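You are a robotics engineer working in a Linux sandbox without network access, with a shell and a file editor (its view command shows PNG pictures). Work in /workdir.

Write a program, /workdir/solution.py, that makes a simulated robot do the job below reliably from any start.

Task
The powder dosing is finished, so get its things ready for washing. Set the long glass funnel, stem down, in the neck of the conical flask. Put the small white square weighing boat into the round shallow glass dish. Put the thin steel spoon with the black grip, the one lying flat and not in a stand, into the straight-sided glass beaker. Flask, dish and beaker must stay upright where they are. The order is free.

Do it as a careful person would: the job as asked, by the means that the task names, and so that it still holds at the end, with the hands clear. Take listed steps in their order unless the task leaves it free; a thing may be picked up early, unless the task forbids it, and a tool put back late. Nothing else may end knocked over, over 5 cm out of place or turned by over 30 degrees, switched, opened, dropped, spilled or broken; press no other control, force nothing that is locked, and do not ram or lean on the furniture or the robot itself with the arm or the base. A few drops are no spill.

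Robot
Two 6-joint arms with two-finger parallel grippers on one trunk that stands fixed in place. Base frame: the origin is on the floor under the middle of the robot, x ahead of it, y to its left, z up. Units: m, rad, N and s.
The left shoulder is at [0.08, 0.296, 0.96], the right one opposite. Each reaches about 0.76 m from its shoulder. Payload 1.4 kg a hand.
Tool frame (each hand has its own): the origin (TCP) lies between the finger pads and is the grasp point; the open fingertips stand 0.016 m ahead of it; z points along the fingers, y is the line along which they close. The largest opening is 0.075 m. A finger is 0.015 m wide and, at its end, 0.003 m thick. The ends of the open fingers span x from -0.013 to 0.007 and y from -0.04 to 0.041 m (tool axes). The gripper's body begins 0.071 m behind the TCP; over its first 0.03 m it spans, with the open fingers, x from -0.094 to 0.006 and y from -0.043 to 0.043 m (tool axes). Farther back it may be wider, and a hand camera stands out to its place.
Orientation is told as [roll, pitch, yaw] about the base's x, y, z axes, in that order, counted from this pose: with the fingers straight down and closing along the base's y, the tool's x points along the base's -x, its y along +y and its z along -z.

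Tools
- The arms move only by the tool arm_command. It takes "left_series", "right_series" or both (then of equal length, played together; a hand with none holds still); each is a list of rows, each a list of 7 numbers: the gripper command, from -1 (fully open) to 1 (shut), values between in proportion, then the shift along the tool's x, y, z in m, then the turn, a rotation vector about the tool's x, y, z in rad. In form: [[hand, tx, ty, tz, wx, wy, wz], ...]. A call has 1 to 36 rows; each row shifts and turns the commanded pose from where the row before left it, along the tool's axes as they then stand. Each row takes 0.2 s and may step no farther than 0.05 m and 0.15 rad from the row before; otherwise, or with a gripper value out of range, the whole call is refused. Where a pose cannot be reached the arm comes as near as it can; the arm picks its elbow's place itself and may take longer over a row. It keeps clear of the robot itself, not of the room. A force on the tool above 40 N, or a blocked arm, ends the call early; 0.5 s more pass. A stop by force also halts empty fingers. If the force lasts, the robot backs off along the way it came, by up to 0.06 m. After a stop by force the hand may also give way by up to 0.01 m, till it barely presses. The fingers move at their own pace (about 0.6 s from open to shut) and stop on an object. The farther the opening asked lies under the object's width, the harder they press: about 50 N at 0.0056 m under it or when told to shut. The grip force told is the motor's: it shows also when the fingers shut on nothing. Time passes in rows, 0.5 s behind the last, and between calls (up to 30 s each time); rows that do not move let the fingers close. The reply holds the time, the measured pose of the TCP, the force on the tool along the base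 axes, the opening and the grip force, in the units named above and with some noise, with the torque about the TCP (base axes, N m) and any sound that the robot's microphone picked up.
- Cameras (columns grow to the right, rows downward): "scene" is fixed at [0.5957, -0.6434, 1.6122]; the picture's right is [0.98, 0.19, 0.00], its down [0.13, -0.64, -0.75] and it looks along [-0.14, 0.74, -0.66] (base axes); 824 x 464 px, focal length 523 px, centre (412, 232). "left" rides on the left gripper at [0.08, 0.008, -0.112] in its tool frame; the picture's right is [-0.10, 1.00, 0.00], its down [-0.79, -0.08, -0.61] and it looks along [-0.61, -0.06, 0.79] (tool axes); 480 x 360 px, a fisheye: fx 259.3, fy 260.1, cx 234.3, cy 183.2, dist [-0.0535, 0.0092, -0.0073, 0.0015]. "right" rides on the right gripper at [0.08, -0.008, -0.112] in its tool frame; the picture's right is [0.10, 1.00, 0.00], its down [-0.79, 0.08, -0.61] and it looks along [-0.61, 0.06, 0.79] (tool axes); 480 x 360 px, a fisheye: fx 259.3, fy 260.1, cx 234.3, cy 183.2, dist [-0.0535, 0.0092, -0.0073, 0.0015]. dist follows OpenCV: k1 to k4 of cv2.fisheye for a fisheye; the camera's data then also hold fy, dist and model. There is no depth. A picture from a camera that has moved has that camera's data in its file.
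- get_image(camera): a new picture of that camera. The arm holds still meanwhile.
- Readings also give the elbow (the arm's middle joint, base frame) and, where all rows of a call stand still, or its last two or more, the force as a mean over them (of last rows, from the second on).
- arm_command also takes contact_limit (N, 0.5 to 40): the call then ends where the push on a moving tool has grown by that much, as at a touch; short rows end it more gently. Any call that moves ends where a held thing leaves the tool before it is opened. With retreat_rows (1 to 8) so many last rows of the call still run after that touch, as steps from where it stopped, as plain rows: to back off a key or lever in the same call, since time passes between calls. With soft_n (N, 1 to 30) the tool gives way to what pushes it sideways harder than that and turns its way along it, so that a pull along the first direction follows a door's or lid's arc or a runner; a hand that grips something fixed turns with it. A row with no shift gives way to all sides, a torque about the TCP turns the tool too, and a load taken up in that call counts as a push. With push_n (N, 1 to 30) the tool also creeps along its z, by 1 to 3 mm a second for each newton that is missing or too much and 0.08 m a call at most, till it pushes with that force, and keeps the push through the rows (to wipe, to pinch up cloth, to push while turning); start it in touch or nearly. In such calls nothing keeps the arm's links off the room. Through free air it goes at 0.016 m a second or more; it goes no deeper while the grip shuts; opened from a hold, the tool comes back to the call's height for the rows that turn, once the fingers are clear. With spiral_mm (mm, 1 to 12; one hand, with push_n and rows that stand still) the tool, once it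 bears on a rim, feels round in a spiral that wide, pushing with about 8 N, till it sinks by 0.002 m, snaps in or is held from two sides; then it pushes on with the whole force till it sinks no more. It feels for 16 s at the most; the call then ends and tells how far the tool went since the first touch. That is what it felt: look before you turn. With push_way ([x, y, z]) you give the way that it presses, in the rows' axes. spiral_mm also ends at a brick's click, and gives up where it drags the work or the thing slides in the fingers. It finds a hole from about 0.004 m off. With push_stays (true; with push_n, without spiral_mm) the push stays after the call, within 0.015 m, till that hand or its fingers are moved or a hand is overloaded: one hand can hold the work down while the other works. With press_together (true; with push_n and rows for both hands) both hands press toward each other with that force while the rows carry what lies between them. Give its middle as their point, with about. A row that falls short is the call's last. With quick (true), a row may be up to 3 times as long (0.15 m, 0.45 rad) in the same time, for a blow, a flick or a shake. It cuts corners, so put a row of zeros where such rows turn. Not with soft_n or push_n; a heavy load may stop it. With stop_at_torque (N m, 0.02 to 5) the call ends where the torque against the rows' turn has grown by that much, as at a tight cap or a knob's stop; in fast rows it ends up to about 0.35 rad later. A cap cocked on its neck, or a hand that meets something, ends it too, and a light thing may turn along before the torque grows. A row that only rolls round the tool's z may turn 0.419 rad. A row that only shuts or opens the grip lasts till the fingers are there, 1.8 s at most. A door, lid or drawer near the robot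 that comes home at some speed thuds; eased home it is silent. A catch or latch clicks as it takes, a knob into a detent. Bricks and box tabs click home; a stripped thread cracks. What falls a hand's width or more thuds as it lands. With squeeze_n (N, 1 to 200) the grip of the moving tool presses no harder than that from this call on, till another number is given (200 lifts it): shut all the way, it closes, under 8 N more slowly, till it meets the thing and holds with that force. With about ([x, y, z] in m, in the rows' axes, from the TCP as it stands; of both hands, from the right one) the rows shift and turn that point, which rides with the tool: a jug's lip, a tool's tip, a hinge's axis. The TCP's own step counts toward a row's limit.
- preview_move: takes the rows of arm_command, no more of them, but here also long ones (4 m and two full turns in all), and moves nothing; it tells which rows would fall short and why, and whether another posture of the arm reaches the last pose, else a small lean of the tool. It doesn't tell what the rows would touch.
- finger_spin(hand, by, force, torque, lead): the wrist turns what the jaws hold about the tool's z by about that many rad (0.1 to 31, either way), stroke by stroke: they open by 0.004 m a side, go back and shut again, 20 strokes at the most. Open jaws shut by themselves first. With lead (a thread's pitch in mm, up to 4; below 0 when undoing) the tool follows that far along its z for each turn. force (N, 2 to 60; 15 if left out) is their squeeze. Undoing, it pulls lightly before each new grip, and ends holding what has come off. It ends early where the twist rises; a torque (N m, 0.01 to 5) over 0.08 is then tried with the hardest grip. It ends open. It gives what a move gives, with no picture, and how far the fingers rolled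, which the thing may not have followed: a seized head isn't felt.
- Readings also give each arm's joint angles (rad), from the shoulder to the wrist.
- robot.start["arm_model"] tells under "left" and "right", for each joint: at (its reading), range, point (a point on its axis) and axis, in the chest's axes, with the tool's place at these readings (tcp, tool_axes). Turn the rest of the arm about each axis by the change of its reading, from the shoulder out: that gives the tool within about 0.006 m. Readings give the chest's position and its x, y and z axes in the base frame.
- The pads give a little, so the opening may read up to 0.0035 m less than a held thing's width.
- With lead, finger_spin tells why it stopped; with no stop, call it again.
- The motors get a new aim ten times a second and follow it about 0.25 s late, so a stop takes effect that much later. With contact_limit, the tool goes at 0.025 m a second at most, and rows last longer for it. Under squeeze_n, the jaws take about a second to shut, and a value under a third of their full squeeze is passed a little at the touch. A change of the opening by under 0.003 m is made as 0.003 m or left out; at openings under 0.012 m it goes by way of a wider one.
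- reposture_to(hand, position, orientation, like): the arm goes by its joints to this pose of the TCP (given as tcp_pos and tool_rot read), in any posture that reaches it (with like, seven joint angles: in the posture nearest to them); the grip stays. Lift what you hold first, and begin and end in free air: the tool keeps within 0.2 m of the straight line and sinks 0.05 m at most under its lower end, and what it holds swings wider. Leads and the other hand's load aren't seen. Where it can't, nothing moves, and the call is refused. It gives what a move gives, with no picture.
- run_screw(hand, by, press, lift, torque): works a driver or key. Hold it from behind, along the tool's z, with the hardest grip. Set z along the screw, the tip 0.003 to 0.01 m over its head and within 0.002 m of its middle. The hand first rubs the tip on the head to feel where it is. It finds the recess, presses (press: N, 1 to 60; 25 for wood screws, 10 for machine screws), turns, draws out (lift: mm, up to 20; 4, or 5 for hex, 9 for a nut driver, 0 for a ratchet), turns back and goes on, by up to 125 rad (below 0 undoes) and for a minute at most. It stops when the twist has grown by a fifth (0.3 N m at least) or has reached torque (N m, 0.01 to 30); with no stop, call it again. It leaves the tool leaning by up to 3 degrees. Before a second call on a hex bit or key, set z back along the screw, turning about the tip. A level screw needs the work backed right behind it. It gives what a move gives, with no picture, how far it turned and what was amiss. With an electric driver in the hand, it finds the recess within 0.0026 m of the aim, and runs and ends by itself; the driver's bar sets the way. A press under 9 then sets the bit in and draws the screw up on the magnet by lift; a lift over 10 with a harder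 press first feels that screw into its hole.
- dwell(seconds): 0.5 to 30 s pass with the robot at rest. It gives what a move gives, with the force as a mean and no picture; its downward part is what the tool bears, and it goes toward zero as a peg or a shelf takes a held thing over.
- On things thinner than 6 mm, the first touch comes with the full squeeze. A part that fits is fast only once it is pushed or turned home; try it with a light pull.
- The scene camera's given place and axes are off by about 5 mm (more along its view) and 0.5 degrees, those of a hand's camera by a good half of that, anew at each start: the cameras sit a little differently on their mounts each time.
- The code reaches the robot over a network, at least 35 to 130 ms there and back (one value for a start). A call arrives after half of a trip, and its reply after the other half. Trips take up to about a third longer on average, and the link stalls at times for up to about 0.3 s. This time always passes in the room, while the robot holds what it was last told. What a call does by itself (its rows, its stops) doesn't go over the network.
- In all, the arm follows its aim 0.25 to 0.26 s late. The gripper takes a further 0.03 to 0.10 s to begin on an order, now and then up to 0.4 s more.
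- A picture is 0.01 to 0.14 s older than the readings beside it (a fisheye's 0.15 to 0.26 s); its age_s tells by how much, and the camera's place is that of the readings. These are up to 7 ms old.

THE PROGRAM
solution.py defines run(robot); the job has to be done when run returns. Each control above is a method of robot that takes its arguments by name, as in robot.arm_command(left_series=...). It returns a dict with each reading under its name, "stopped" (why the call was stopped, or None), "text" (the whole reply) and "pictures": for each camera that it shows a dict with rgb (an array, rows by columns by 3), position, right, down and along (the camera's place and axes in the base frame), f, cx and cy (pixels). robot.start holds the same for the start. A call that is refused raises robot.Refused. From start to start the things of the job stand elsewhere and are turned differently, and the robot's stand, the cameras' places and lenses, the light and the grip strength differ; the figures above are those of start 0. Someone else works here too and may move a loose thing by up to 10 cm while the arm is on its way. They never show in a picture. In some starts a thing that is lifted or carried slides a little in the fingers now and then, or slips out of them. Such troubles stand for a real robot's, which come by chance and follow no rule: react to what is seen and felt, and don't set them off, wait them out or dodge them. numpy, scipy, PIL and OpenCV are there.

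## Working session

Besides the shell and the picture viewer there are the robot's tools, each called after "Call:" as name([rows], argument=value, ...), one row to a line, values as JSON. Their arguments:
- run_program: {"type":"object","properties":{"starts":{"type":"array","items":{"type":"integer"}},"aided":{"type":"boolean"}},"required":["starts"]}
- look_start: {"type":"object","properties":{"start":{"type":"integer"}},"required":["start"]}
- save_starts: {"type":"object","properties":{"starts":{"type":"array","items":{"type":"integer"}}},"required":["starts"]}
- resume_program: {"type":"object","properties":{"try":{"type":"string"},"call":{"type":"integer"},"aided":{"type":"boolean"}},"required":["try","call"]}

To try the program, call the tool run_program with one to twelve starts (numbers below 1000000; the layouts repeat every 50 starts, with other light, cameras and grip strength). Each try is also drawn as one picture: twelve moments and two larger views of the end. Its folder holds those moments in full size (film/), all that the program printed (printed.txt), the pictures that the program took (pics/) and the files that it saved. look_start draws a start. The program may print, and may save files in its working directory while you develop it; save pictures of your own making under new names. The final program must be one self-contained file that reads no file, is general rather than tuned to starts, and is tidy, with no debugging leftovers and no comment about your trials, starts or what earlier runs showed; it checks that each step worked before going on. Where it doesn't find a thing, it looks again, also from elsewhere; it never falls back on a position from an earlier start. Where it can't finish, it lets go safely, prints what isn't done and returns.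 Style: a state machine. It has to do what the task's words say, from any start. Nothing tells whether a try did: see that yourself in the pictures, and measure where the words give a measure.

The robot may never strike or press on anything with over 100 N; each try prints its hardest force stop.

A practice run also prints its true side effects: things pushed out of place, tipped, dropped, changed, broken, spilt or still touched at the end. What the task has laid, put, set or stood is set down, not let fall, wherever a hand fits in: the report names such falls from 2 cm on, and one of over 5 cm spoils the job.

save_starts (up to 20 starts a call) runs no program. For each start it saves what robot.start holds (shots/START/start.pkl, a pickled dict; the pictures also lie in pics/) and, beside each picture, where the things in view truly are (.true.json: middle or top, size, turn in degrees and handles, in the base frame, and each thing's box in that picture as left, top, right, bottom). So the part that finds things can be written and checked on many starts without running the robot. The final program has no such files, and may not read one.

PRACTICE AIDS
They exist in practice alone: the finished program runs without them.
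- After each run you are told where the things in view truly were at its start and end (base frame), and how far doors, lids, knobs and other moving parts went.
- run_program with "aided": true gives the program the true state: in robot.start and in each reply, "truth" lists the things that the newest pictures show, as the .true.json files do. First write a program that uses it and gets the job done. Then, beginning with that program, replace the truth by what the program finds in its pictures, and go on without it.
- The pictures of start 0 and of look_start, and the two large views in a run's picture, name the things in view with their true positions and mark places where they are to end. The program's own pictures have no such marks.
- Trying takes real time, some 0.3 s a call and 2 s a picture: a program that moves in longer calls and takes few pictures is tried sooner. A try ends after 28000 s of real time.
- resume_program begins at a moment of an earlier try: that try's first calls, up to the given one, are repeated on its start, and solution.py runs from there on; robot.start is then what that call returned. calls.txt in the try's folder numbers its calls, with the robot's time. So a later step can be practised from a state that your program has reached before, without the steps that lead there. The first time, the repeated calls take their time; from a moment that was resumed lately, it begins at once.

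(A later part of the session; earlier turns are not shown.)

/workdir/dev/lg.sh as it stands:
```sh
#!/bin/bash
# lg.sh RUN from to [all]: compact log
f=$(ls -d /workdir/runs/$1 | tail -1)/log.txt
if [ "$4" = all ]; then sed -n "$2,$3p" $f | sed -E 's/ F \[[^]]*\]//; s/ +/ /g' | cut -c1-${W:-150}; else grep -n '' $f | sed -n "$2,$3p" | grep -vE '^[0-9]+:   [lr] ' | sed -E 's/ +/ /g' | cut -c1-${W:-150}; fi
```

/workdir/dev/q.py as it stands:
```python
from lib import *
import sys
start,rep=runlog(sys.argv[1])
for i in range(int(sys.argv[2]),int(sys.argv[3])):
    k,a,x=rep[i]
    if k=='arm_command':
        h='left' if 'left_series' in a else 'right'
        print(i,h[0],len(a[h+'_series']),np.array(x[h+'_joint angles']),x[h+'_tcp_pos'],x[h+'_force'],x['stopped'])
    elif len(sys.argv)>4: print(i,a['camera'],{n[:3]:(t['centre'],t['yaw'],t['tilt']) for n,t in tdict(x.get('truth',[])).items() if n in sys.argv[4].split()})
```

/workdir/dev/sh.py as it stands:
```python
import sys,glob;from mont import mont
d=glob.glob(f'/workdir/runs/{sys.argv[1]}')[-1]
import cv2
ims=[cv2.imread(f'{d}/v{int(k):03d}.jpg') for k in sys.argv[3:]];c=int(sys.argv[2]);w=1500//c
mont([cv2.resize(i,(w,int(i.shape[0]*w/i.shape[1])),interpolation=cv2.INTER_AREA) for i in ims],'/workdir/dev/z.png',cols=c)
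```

```bash
cd /workdir/dev; python q.py 011_start4 160 186 "funnel flask" | cut -c1-170; W=190 ./lg.sh 011_start4 236 249 all;  python sh.py 011_start4 3 73 75 76 77 78 79
```

```text
160 r 9 [ 0.335  0.51   0.     1.665 -0.96   1.613 -0.023] [0.6529, -0.1025, 1.1426] [0.1, -1.0, 1.8] None
161 left {'fun': ([0.673, -0.103, 1.115], 137.0, 1), 'fla': ([0.672, -0.106, 0.982], -145.0, 0)}
162 r 9 [ 0.337  0.583  0.     1.744 -1.112  1.614 -0.023] [0.653, -0.1014, 1.098] [0.3, 0.0, 0.7] None
163 left {'fun': ([0.673, -0.103, 1.071], 137.0, 1), 'fla': ([0.672, -0.106, 0.982], -145.0, 0)}
164 r 6 [ 0.335  0.607  0.     1.759 -1.161  1.616 -0.012] [0.6527, -0.102, 1.0886] [-1.3, -0.9, 2.8] None
165 r 5 [ 0.337  0.607  0.     1.759 -1.161  1.618 -0.01 ] [0.6527, -0.1015, 1.0881] [-2.1, -0.8, 2.2] None
166 r 5 [ 0.335  0.607  0.     1.758 -1.155  1.618 -0.01 ] [0.6532, -0.1017, 1.0879] [-2.5, -0.3, 1.4] None
167 r 2 [ 0.339  0.607  0.     1.758 -1.157  1.616 -0.007] [0.6524, -0.1001, 1.088] [-1.9, -1.0, 2.3] None
168 r 2 [ 0.339  0.607  0.     1.758 -1.159  1.616 -0.012] [0.6525, -0.1004, 1.0881] [-1.8, -0.8, 3.0] None
169 r 2 [ 0.339  0.607  0.     1.758 -1.159  1.616 -0.01 ] [0.6525, -0.1003, 1.0885] [-3.3, -2.0, 2.9] None
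170 r 2 [ 0.339  0.607  0.     1.756 -1.157  1.614 -0.01 ] [0.6525, -0.0998, 1.0887] [-2.1, -0.2, 2.3] None
171 r 2 [ 0.339  0.607  0.     1.756 -1.159  1.613 -0.01 ] [0.6523, -0.0995, 1.089] [-0.9, -0.2, 3.4] None
172 r 2 [ 0.339  0.609  0.     1.754 -1.147  1.609 -0.012] [0.6531, -0.099, 1.0866] [-2.2, -0.4, 2.4] None
173 r 12 [ 0.339  0.367  0.     2.073 -1.154  1.621 -0.016] [0.5926, -0.1219, 1.0825] [4.2, 2.4, -0.2] None
174 scene {'fun': ([0.674, -0.112, 1.029], 145.0, 16), 'fla': ([0.674, -0.112, 0.982], -140.0, 0)}
175 left {'fun': ([0.674, -0.112, 1.029], 145.0, 16), 'fla': ([0.674, -0.112, 0.982], -140.0, 0)}
176 right {'fun': ([0.674, -0.112, 1.029], 145.0, 16), 'fla': ([0.674, -0.112, 0.982], -140.0, 0)}
177 l 17 [-0.023 -0.365  0.     1.611  1.286  1.534 -0.035] [0.3004, 0.3005, 1.1194] [1.1, -1.3, 3.1] None
178 r 24 [ 0.002 -0.407  0.     1.614  1.243  1.587 -0.042] [0.3028, -0.3041, 1.1324] [2.1, 1.3, 2.1] None
179 r 2 [-0.003 -0.407  0.     1.616  1.243  1.581 -0.04 ] [0.3025, -0.3044, 1.1321] [2.6, 0.5, 2.5] None
180 scene {'fun': ([0.674, -0.112, 1.029], 145.0, 16), 'fla': ([0.674, -0.112, 0.982], -140.0, 0)}
181 left {'fun': ([0.674, -0.112, 1.029], 145.0, 16), 'fla': ([0.674, -0.112, 0.982], -140.0, 0)}
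182 right {'fun': ([0.674, -0.112, 1.029], 145.0, 16), 'fla': ([0.674, -0.112, 0.982], -140.0, 0)}
183 scene {'fun': ([0.674, -0.112, 1.029], 145.0, 16), 'fla': ([0.674, -0.112, 0.982], -140.0, 0)}
184 left {'fun': ([0.674, -0.112, 1.029], 145.0, 16), 'fla': ([0.674, -0.112, 0.982], -140.0, 0)}
185 right {'fun': ([0.674, -0.112, 1.029], 145.0, 16), 'fla': ([0.674, -0.112, 0.982], -140.0, 0)}
v73 left bea .42(.4) fla .30(.9),.30? fun .35 spo .61(.3) | fun tip[ 3. 3. 44.] err[-1. -3. 6.] tilt 1/1
 r 6 d19.3 t 307.4 o 0.0087 36.0 z 1.0886 miss [-0.9 -0.6 9.7 0.6 -1.8 0. ]
 r 5 d13.2 t 309.0 o 0.0087 35.7 z 1.0881 miss [-1.2 0.4 9.6 0.7 -1.8 0.1]
 r 5 d9.8 t 310.6 o 0.0087 36.0 z 1.0879 miss [-0.6 -0.6 8.6 0.6 -1.5 -0. ]
 settled [2.4 0.6 8.6]
== RELEASE call 167
 r 2 d0.0 t 311.7 o 0.0129 0.1 z 1.088
 r 2 d0.0 t 312.7 o 0.0167 0.1 z 1.0881
 r 2 d0.0 t 313.7 o 0.0209 1.0 z 1.0885
 r 2 d0.0 t 314.8 o 0.0251 0.0 z 1.0887
 r 2 d0.0 t 315.8 o 0.0289 0.0 z 1.089
 r 2 d0.0 t 317.0 o 0.0498 0.0 z 1.0866
 r 12 d79.4 t 319.9 o 0.0498 0.0 z 1.0825 miss [ 4.6 -0.6 -18.5 -1.3 3.9 -0.7]
== CHECK call 174
```

View /workdir/dev/z.png

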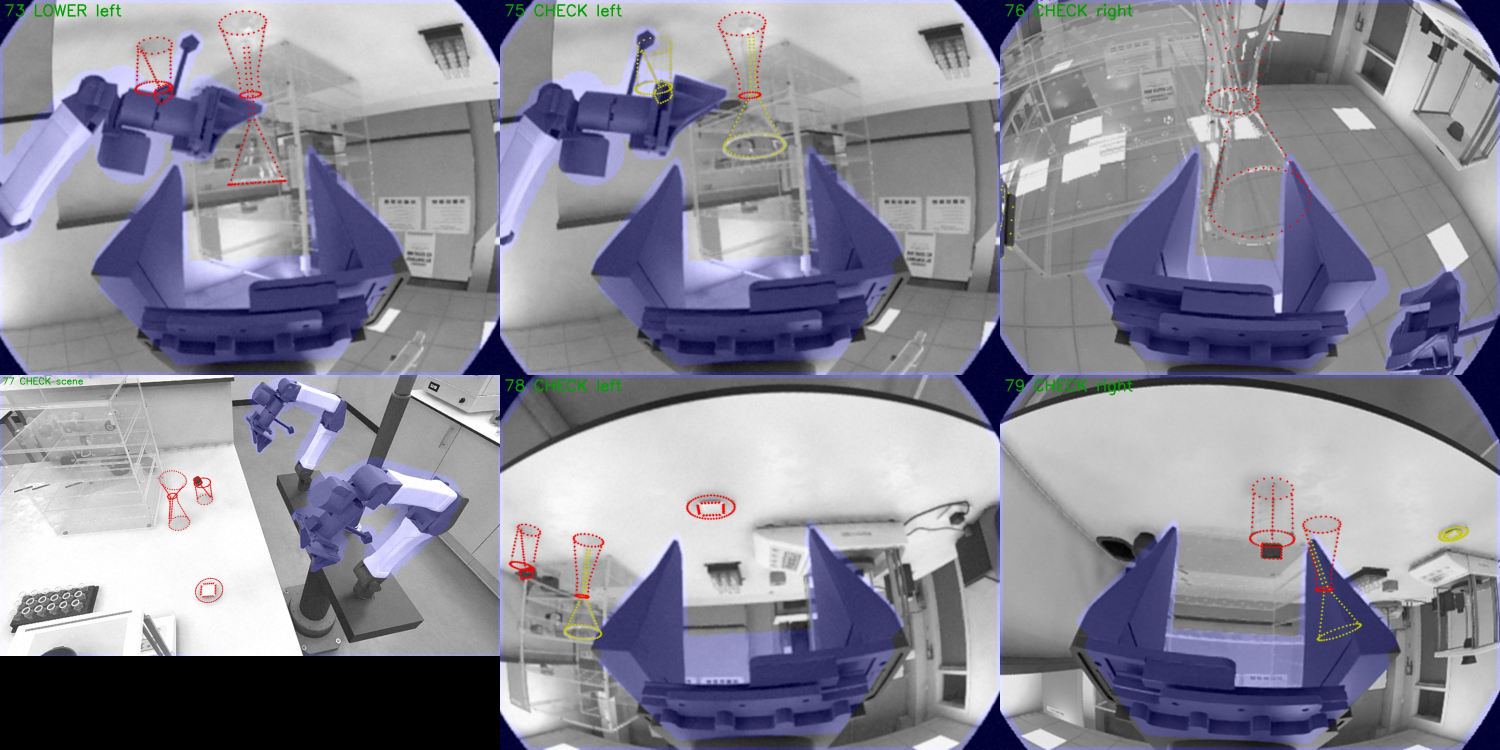

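```bash
cd /workdir; n=$(grep -n 'DROP' runs/011_start6/log.txt | tail -1 | cut -d: -f1); W=200 dev/lg.sh 011_start6 $((n)) $((n+75)) all; grep -n 'TROUBLE\|CHOOSE' runs/011_start6/log.txt | cut -c1-120
```

```text
DROP spoon 7
 r 19 d75.1 t 85.4 o 0.0 38.8 z 1.048 heard: thud
TROUBLE the right arm stopped: dropped on purpose
== RECOVER call 49
 r 8 d0.0 t 87.6 o 0.0 38.6 z 1.048
 r 2 d0.0 t 89.8 o 0.0519 0.0 z 1.0481
 l 25 d391.0 t 95.5 o 0.075 0.1 z 1.1225
 r 14 d240.1 t 98.9 o 0.0519 0.1 z 1.1189
 r 2 d0.0 t 100.1 o 0.075 0.1 z 1.1176
== SURVEY call 54
v23 scene bea .49 fun .00(.0),.53 fla .55 dis .53 boa .59 spo .47F,.43?,.44?,.26?,-.04TAKEN,.50 |
v24 left bea .29,.27 fun .47 fla .00(.0),.36 dis .45 boa .30,.34 spo .39?,.35?,.42?,.28?,.16(.6) |
v25 right bea .43 fun .47 fla .54(.6) dis .28,.27 boa .26,.25 spo .37?,.36?,.19?,.19 |
 l 7 d110.5 t 107.5 o 0.075 0.1 z 1.0884
v26 left fun .51 fla .30 dis .42 boa .36 spo .40?,.36?,.39?,.32? |
v27 scene bea .49 fun .54 fla .56 dis .55 spo .51 boa .57 |
 l 7 d107.1 t 112.6 o 0.075 0.1 z 1.1222
 r 7 d102.7 t 114.6 o 0.075 0.1 z 1.0873
v28 right bea .44 fun .46 fla .55(.6) dis .27 boa .34,.33 spo .39?,.38?,.40?,.35? |
v29 scene bea .49 fun .54 fla .55 dis .54 spo .50,.47F,.49F,.45?,.29? boa .59 |
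 r 7 d104.2 t 120.8 o 0.075 0.0 z 1.1194
 l 13 d226.5 t 124.0 o 0.075 0.2 z 1.1122
v30 left bea .36 fun .46 fla .53(.5) dis .56 boa .61 spo .35?,.30? |
v31 scene bea .50 fun .52(.9) fla .56 dis .54 boa .58 spo .37?,.35?,.31? |
 l 13 d226.8 t 131.7 o 0.075 0.0 z 1.1204
 r 13 d220.0 t 134.9 o 0.075 0.0 z 1.105
v32 right bea .48 fun .51 fla .37 dis .43 boa .36 spo .39?,.38?,.37?,.32? |
v33 scene bea .49 fun .54 fla .56 dis .54 spo .50 boa .59 |
 r 13 d222.2 t 141.4 o 0.075 0.1 z 1.1188
 l 17 d310.5 t 145.5 o 0.075 0.0 z 1.1136
v34 left bea .39 fun .46(.7) fla .47 dis .57(.6) boa .60(.7) spo .36?,.33?,.38?,.32? |
v35 scene bea .49 fun .54 fla .55 dis .55 spo .48(.3),.37?,.36?,.34?,.28? boa .59 |
 l 17 d312.7 t 153.2 o 0.075 0.0 z 1.1213
 r 17 d307.4 t 157.2 o 0.075 0.1 z 1.1071
v36 right fun .55 fla .54 dis .46 boa .32 spo .44?,.42?,.38?,.32? |
v37 scene bea .49 fun .54 fla .56 dis .54 spo .50 boa .58 |
 r 17 d308.5 t 163.9 o 0.075 0.0 z 1.1186
 l 8 d113.0 t 166.1 o 0.075 0.0 z 1.0799
v38 left fun .51(.8) fla .36(.3) dis .43 boa .44 spo .24?,.32?,.42?,.40? |
v39 scene bea .50 fun .54 fla .56 dis .54 spo .51 boa .58 |
 l 8 d111.5 t 171.7 o 0.075 0.0 z 1.1215
 r 8 d113.4 t 173.9 o 0.075 0.0 z 1.0785
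v40 right bea .32(.3) fun .48(.3) fla .39 spo .34?,.38?,.32?,.21? |
v41 scene bea .49 fun .54 fla .55 dis .54 spo .50,.44?,.49F,.45?,.29? boa .59 |
 r 8 d111.0 t 179.4 o 0.075 0.1 z 1.122
 l 12 d200.8 t 182.4 o 0.075 0.1 z 1.069
v42 left fun .45(.9) fla .58(.5) dis .48(.6) spo .25,.32?,.28?,.33?,.26? boa .49(.6) |
v43 scene bea .49 fun .54 fla .55 dis .54 spo .46(.8),.49F,.43?,.44?,.29? boa .58 |
 l 12 d200.6 t 189.9 o 0.075 0.1 z 1.1226
== CHOOSE call 93
spoon 0.0111 right
== PREPARE call 93
v44 scene bea .49 fun .53 fla .55 dis .54 spo .50 boa .58 |
v45 left bea .29,.28? fun .49 fla .38 dis .45 spo .19(.6),.17(.6),.18?,.16?,.20? boa .36 |
== APPROACH call 95
 r 2 d0.0 t 194.0 o 0.0525 0.1 z 1.1217
 r 26 d256.3 t 199.8 o 0.0525 0.1 z 0.9903
v46 scene bea .49 fun .54 fla .55 dis .54 spo .49,.44?,.40?,.27? boa .57 |
v47 right bea .23(.6),.24(.6) fun .52(.3) fla .55(.6) spo .27(.9),.01?,.26?,.22? |
== GRASP call 99
 r 7 d25.9 t 204.1 o 0.0525 0.1 z 0.9609 miss [ 0.6 -0. -1.8 0.1 0. -0.1]
v48 right bea .30(.6),.29(.6),.20? fla .60(.5) spo .23(.9),.28(.9),.08?,.04?,.37?,.19? |
v49 right bea .30(.6),.21? fla .60(.5) spo .28(.9),.27(.9),.20?,.04?,.39?,.22? |
v50 scene bea .49 fun .54 fla .55 dis .53 spo .49(.8),.46F,.47F,.42?,.33? boa .58 |
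v51 right bea .29(.6) fla .60(.5) spo .25,.24,.19?,.06?,.40?,.23? |
 r 6 d25.4 t 210.3 o 0.0525 0.0 z 0.9402 miss [ 0. 0.7 2. 0.3 -0.1 -0.1]
v52 right bea .30(.4),.28(.4),.16? fla .60(.4) spo .24,.24(.9),.18?,.15?,.27?,.19? |
v53 right bea .30(.4),.17? fla .60(.4) spo .24,.21?,.14?,.34? |
v54 scene bea .49 fun .54 fla .55 dis .53 spo .49(.7),.40?,.41?,.39?,.27? boa .58 |
v55 right bea .28(.4),.30(.4) fla .60(.4) spo .24,.23,.17?,.29?,.21? |
 r 4 d9.6 t 216.2 o 0.0525 0.1 z 0.9324 miss [-0.2 0.5 0. 0.1 -0.1 0. ]
 settled [-0.2 0.5 0. ]
 r 8 d0.0 t 219.0 o 0.0384 23.4 z 0.9324
TROUBLE the fingers did not close on the spoon as planned
== RECOVER call 111
 r 2 d0.0 t 220.0 o 0.0516 0.0 z 0.9323
9:== CHOOSE call 5
50:== CHOOSE call 31
78:TROUBLE the right arm stopped: dropped on purpose
125:== CHOOSE call 93
149:TROUBLE the fingers did not close on the spoon as planned
159:== CHOOSE call 118
171:TROUBLE the spoon is not there
215:== CHOOSE call 167
273:== CHOOSE call 209
```

```bash
cd /workdir/dev; python q.py 011_start6 54 135 "spoon" | grep -v '{}' | grep spo | cut -c1-170 | uniq -f2 | head;  W=200 ./lg.sh 011_start6 149 180 all; python sh.py 011_start6 3 24 25 28 47 49 53
```

```text
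54 scene {'spo': ([0.276, -0.084, 0.924], -32.0, 90)}
105 right {'spo': ([0.276, -0.085, 0.922], 39.0, 87)}
115 scene {'spo': ([0.121, -0.127, 0.062], 152.0, 90)}
TROUBLE the fingers did not close on the spoon as planned
== RECOVER call 111
 r 2 d0.0 t 220.0 o 0.0516 0.0 z 0.9323
 r 10 d66.6 t 222.6 o 0.0516 0.1 z 0.9924 heard: thud miss [-0.5 -0.3 -0.2 -0.1 0.3 -0. ]
 r 26 d252.7 t 228.4 o 0.0516 0.1 z 1.1192
 r 2 d0.0 t 229.6 o 0.075 0.0 z 1.1197
== SURVEY call 115
v56 scene bea .49 fun .54 fla .55 dis .53 spo .17,.00? boa .59 |
v57 left bea .28,.29 fun .46 fla .37 dis .41 spo -.11(.6),.00? boa .44 |
v58 right bea .43 fun .47 fla .54(.6) dis .28 spo -.08,-.13,.00? boa .29 |
== CHOOSE call 118
spoon 0.0103 right
== PREPARE call 118
v59 scene bea .49 fun .53 fla .55 dis .53 spo .20,.00? boa .59 |
v60 left bea .29,.29? fun .47 fla .36 dis .42 spo -.12(.6),.00? boa .46 |
== APPROACH call 120
 r 2 d0.0 t 236.2 o 0.0522 0.1 z 1.1197
 r 26 d255.2 t 242.0 o 0.0522 0.2 z 0.9906
v61 scene bea .50 fun .54 fla .55 dis .54 spo .18,.00? boa .57 |
v62 right bea .21(.6),.22(.6),.13? fun .51(.3) fla .57(.6) spo .12(.9),.00? |
v63 scene bea .49 fun .54 fla .55 dis .54 spo .18,.00? boa .58 |
v64 right bea .21(.6),.22(.6),.11? fun .50(.3) fla .57(.6) spo .10(.9),.00?,.01?,.03? |
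TROUBLE the spoon is not there
== RECOVER call 126
 r 26 d254.7 t 252.6 o 0.0522 0.0 z 1.1182
 r 2 d0.0 t 254.3 o 0.075 0.0 z 1.1189
== SURVEY call 128
v65 scene bea .49 fun .53 fla .55 dis .53 boa .58 spo .36?,.35?,.34?,.26? |
v66 left bea .28 fun .47 fla .36 dis .44 boa .49 spo .40?,.38?,.41?,.28? |
v67 right bea .42 fun .47 fla .53(.6) dis .26,.04? boa .27 spo .35?,.36?,.38?,.24? |
 l 8 d109.0 t 262.6 o 0.075 0.0 z 1.0897
v68 left fun .52 fla .30 dis .42 boa .40 spo .39?,.37?,.38?,.33? |
```

View /workdir/dev/z.png

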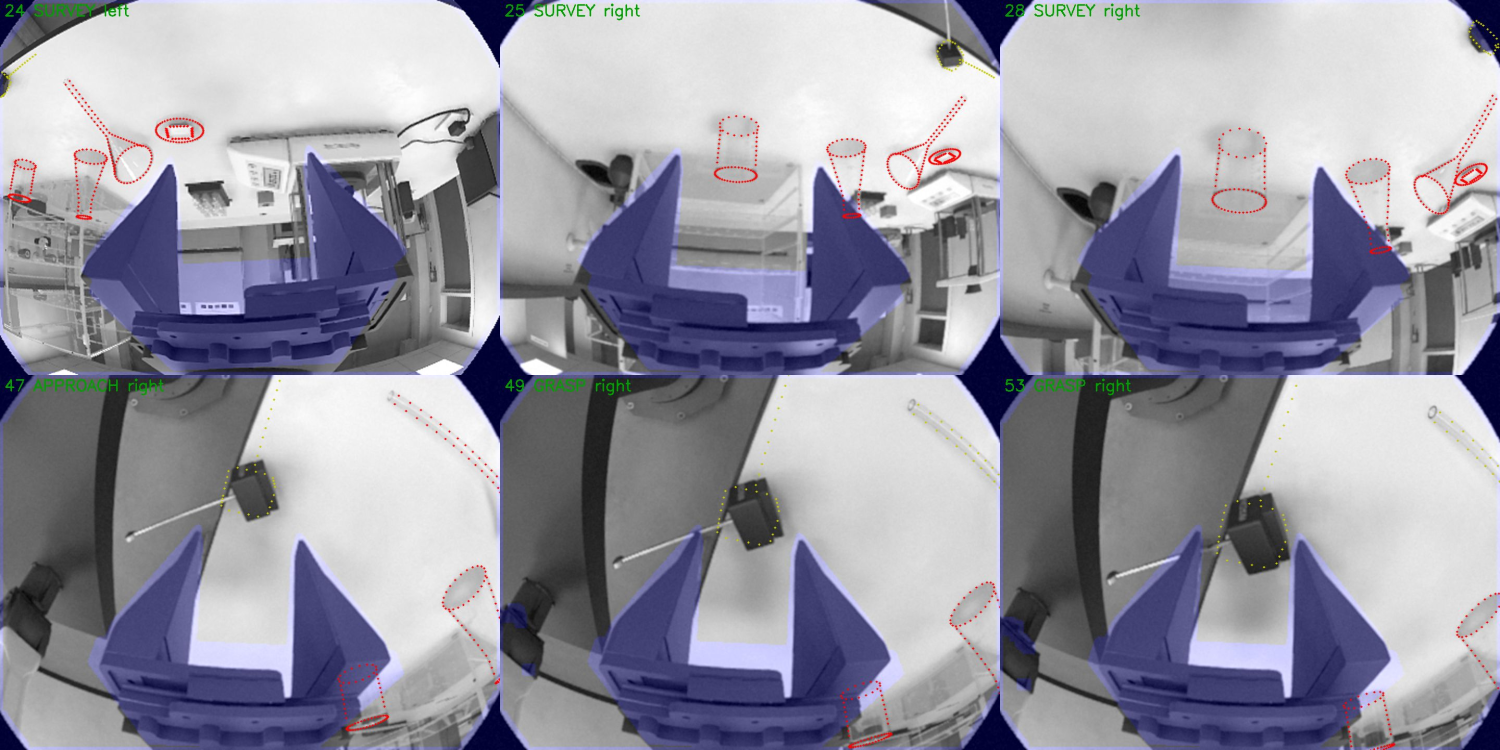

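```bash
cd /workdir; n=$(grep -n 'DROP' runs/011_start11/log.txt | tail -1 | cut -d: -f1); W=200 dev/lg.sh 011_start11 $((n)) $((n+85)); grep -n 'TROUBLE\|CHOOSE\|LAY' runs/011_start11/log.txt | cut -c1-60 | uniq -f1 -c | head -20
```

```text
79:DROP spoon 4
81:TROUBLE the right arm stopped: dropped on purpose
82:== RECOVER call 52
87:== SURVEY call 56
88:v23 scene bea .47 fun .00(.0),.50F,.81TAKEN,.50 fla .55 dis .52 boa .60 spo .51F,.36?,.50F,.53 |
89:v24 left bea .25,.24 fun .00(.0),.41,.45 fla .34 dis .44 boa .35 spo .23?,.27?,.24?,.21? |
90:v25 right bea .38(.5) fun .51(.8),.53(.8) fla .35(.8) dis .39 boa .24,.26 spo .53F,.50F,.40?,.29TAKEN,.53 |
91:== CHOOSE call 59
92:spoon 0.02 right
93:== PREPARE call 59
94:v26 scene bea .47 fun .50 fla .55 dis .52 spo .52 boa .61 |
95:v27 left bea .22,.20? fun .40 fla .31,.30,.30? dis .45 boa .31 |
96:== APPROACH call 61
99:v28 scene fun .51 fla .56 dis .53 boa .61 |
100:v29 right bea .42(.4) spo .48(.9),.47F,.46F,.31? |
101:== GRASP call 65
103:v30 right bea .40(.3) spo .45(.9),.48(.9),.43?,.53F,.49F,.33? |
105:v31 right bea .37(.5) spo .43(.9),.42(.9),.45?,.51F,.41?,.34? |
108: settled [-0.6 -0.4 -1.1]
110:== LIFT call 72
112:== CARRY call 73
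113:0.02 [-0.1849 0.2793 0. ]
115:== ALIGN call 74
116:v32 scene bea .40(.3) fun .51 fla .56 dis .53 boa .60 | spo tip[ -1. -7. 141.] err[-1. 4. 1.] tilt 16/16
117:v33 right | spo tip[ -1. -7. 141.] err[-1. 4. 1.] tilt 16/16
118:TROUBLE the spoon and the beaker do not both show
119:== RECOVER call 76
121:== CARRY call 77
122:0.02 [-0.1839 0.2793 0. ]
124:== ALIGN call 78
125:v34 scene bea .42(.4) fun .51 fla .56 dis .53 boa .60 | spo tip[ 1. -4. 142.] err[-1. 4. 1.] tilt 16/15
126:v35 right | spo tip[ 1. -4. 142.] err[-1. 4. 1.] tilt 16/15
127:TROUBLE the spoon and the beaker do not both show
128:== RECOVER call 80
130:== CARRY call 81
131:0.02 [-0.1837 0.2793 0. ]
133:== ALIGN call 82
134:v36 scene bea .41(.4) fun .51 fla .56 dis .53 boa .60 | spo tip[ 3. -3. 142.] err[-2. 2. 1.] tilt 16/15
135:v37 right | spo tip[ 3. -3. 142.] err[-2. 2. 1.] tilt 16/15
136:TROUBLE the spoon and the beaker do not both show
137:== RECOVER call 84
139:== CARRY call 85
140:0.02 [-0.1835 0.2793 0. ]
142:== ALIGN call 86
143:v38 scene bea .43(.4) fun .51 fla .56 dis .53 boa .60 | spo tip[ 1. 1. 135.] err[-2. 1. 2.] tilt 16/16
144:v39 right | spo tip[ 1. 1. 135.] err[-2. 1. 2.] tilt 16/16
145:TROUBLE the spoon and the beaker do not both show
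146:== RECOVER call 88
148:== CARRY call 89
149:0.02 [-0.1834 0.2793 0. ]
151:== ALIGN call 90
152:v40 scene bea .42(.3) fun .51 fla .56 dis .53 boa .60 | spo tip[ 3. -0. 138.] err[-3. -0. 2.] tilt 16/15
153:v41 right | spo tip[ 3. -0. 138.] err[-3. -0. 2.] tilt 16/15
154:TROUBLE the spoon and the beaker do not both show
155:== RECOVER call 92
157:== CARRY call 93
158:0.02 [-0.1832 0.2793 0. ]
160:== ALIGN call 94
161:v42 scene bea .42(.4) fun .51 fla .56 dis .53 boa .60 | spo tip[ 0. -4. 138.] err[-1. 4. 2.] tilt 16/16
162:v43 right | spo tip[ 0. -4. 138.] err[-1. 4. 2.] tilt 16/16
163:TROUBLE the spoon and the beaker do not both show
164:== RECOVER call 96
      1 11:== CHOOSE call 7
      1 53:== CHOOSE call 34
      1 81:TROUBLE the right arm stopped: dropped on purpose
      1 91:== CHOOSE call 59
     10 118:TROUBLE the spoon and the beaker do not both show
      1 203:== LAY_DOWN call 113
      1 219:== CHOOSE call 125
     10 248:TROUBLE the spoon and the beaker do not both show
      1 333:== LAY_DOWN call 181
      1 345:== CHOOSE call 189
      3 373:TROUBLE the spoon and the beaker do not both show
      1 395:== LAY_DOWN call 216
      1 407:== CHOOSE call 224
```

```bash
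cd /workdir/dev; python q.py 011_start11 0 76 "beaker flask funnel" | grep bea | tail -1 | cut -c1-200; W=200 ./lg.sh 011_start11 53 62 all; python sh.py 011_start11 3 32 33 27; cat replay.py
```

```text
75 right {'fun': ([0.545, -0.094, 0.934], 124.0, 81), 'fla': ([0.791, -0.152, 0.982], 141.0, 0), 'bea': ([0.669, -0.414, 0.957], -37.0, 0)}
== CHOOSE call 34
 l 16 d290.6 t 59.1 o 0.0536 0.1 z 1.1203
 l 2 d0.0 t 60.5 o 0.0746 0.0 z 1.12
spoon 0.0129 right
== PREPARE call 36
v17 scene bea .48 fun .51 fla .55 dis .52 spo .52 boa .60 |
v18 left bea .22,.20? fun .44 fla .31,.30? dis .49 spo .53(.8) boa .34 |
== APPROACH call 38
 r 2 d0.0 t 64.2 o 0.052 0.0 z 1.1281
 r 16 d293.8 t 68.1 o 0.052 0.1 z 1.008
"""replay(run, hook): runs a try's own solution.py on its recorded replies; hook(G,W,view,n,state) after each picture"""
import glob,pickle,cv2,numpy as np,os
class End(BaseException): pass
def replay(name,hook,upto=10**9,src=None):
    d=sorted(glob.glob(f'/workdir/runs/{name}'))[-1];start,rep=pickle.load(open(d+'/log.pkl','rb'))
    G={};exec(compile(src or open(d+'/solution.py').read(),'sol','exec'),G);it=iter(rep)
    class R:
        class Refused(Exception): pass
        def nxt(s,kind):
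            k,a,x=next(it)
            if k!=kind: print('diverged');raise End
            return x
        def get_image(s,**k):
            x=s.nxt('get_image')
            for p in x['pictures'].values(): p['rgb']=cv2.imdecode(p['rgb'],1)
            return x
        def arm_command(s,**k): return s.nxt('arm_command')
    R.start=start;D=G['_D']
    def show(W,view,views):
        hook(G,W,view,D['n'],D['state']);D['n']+=1
        if D['n']>upto: raise End
    G['SHOW']=show
    try: G['_run'](G['_Spy'](R()))
    except (End,StopIteration): pass
    return G
```

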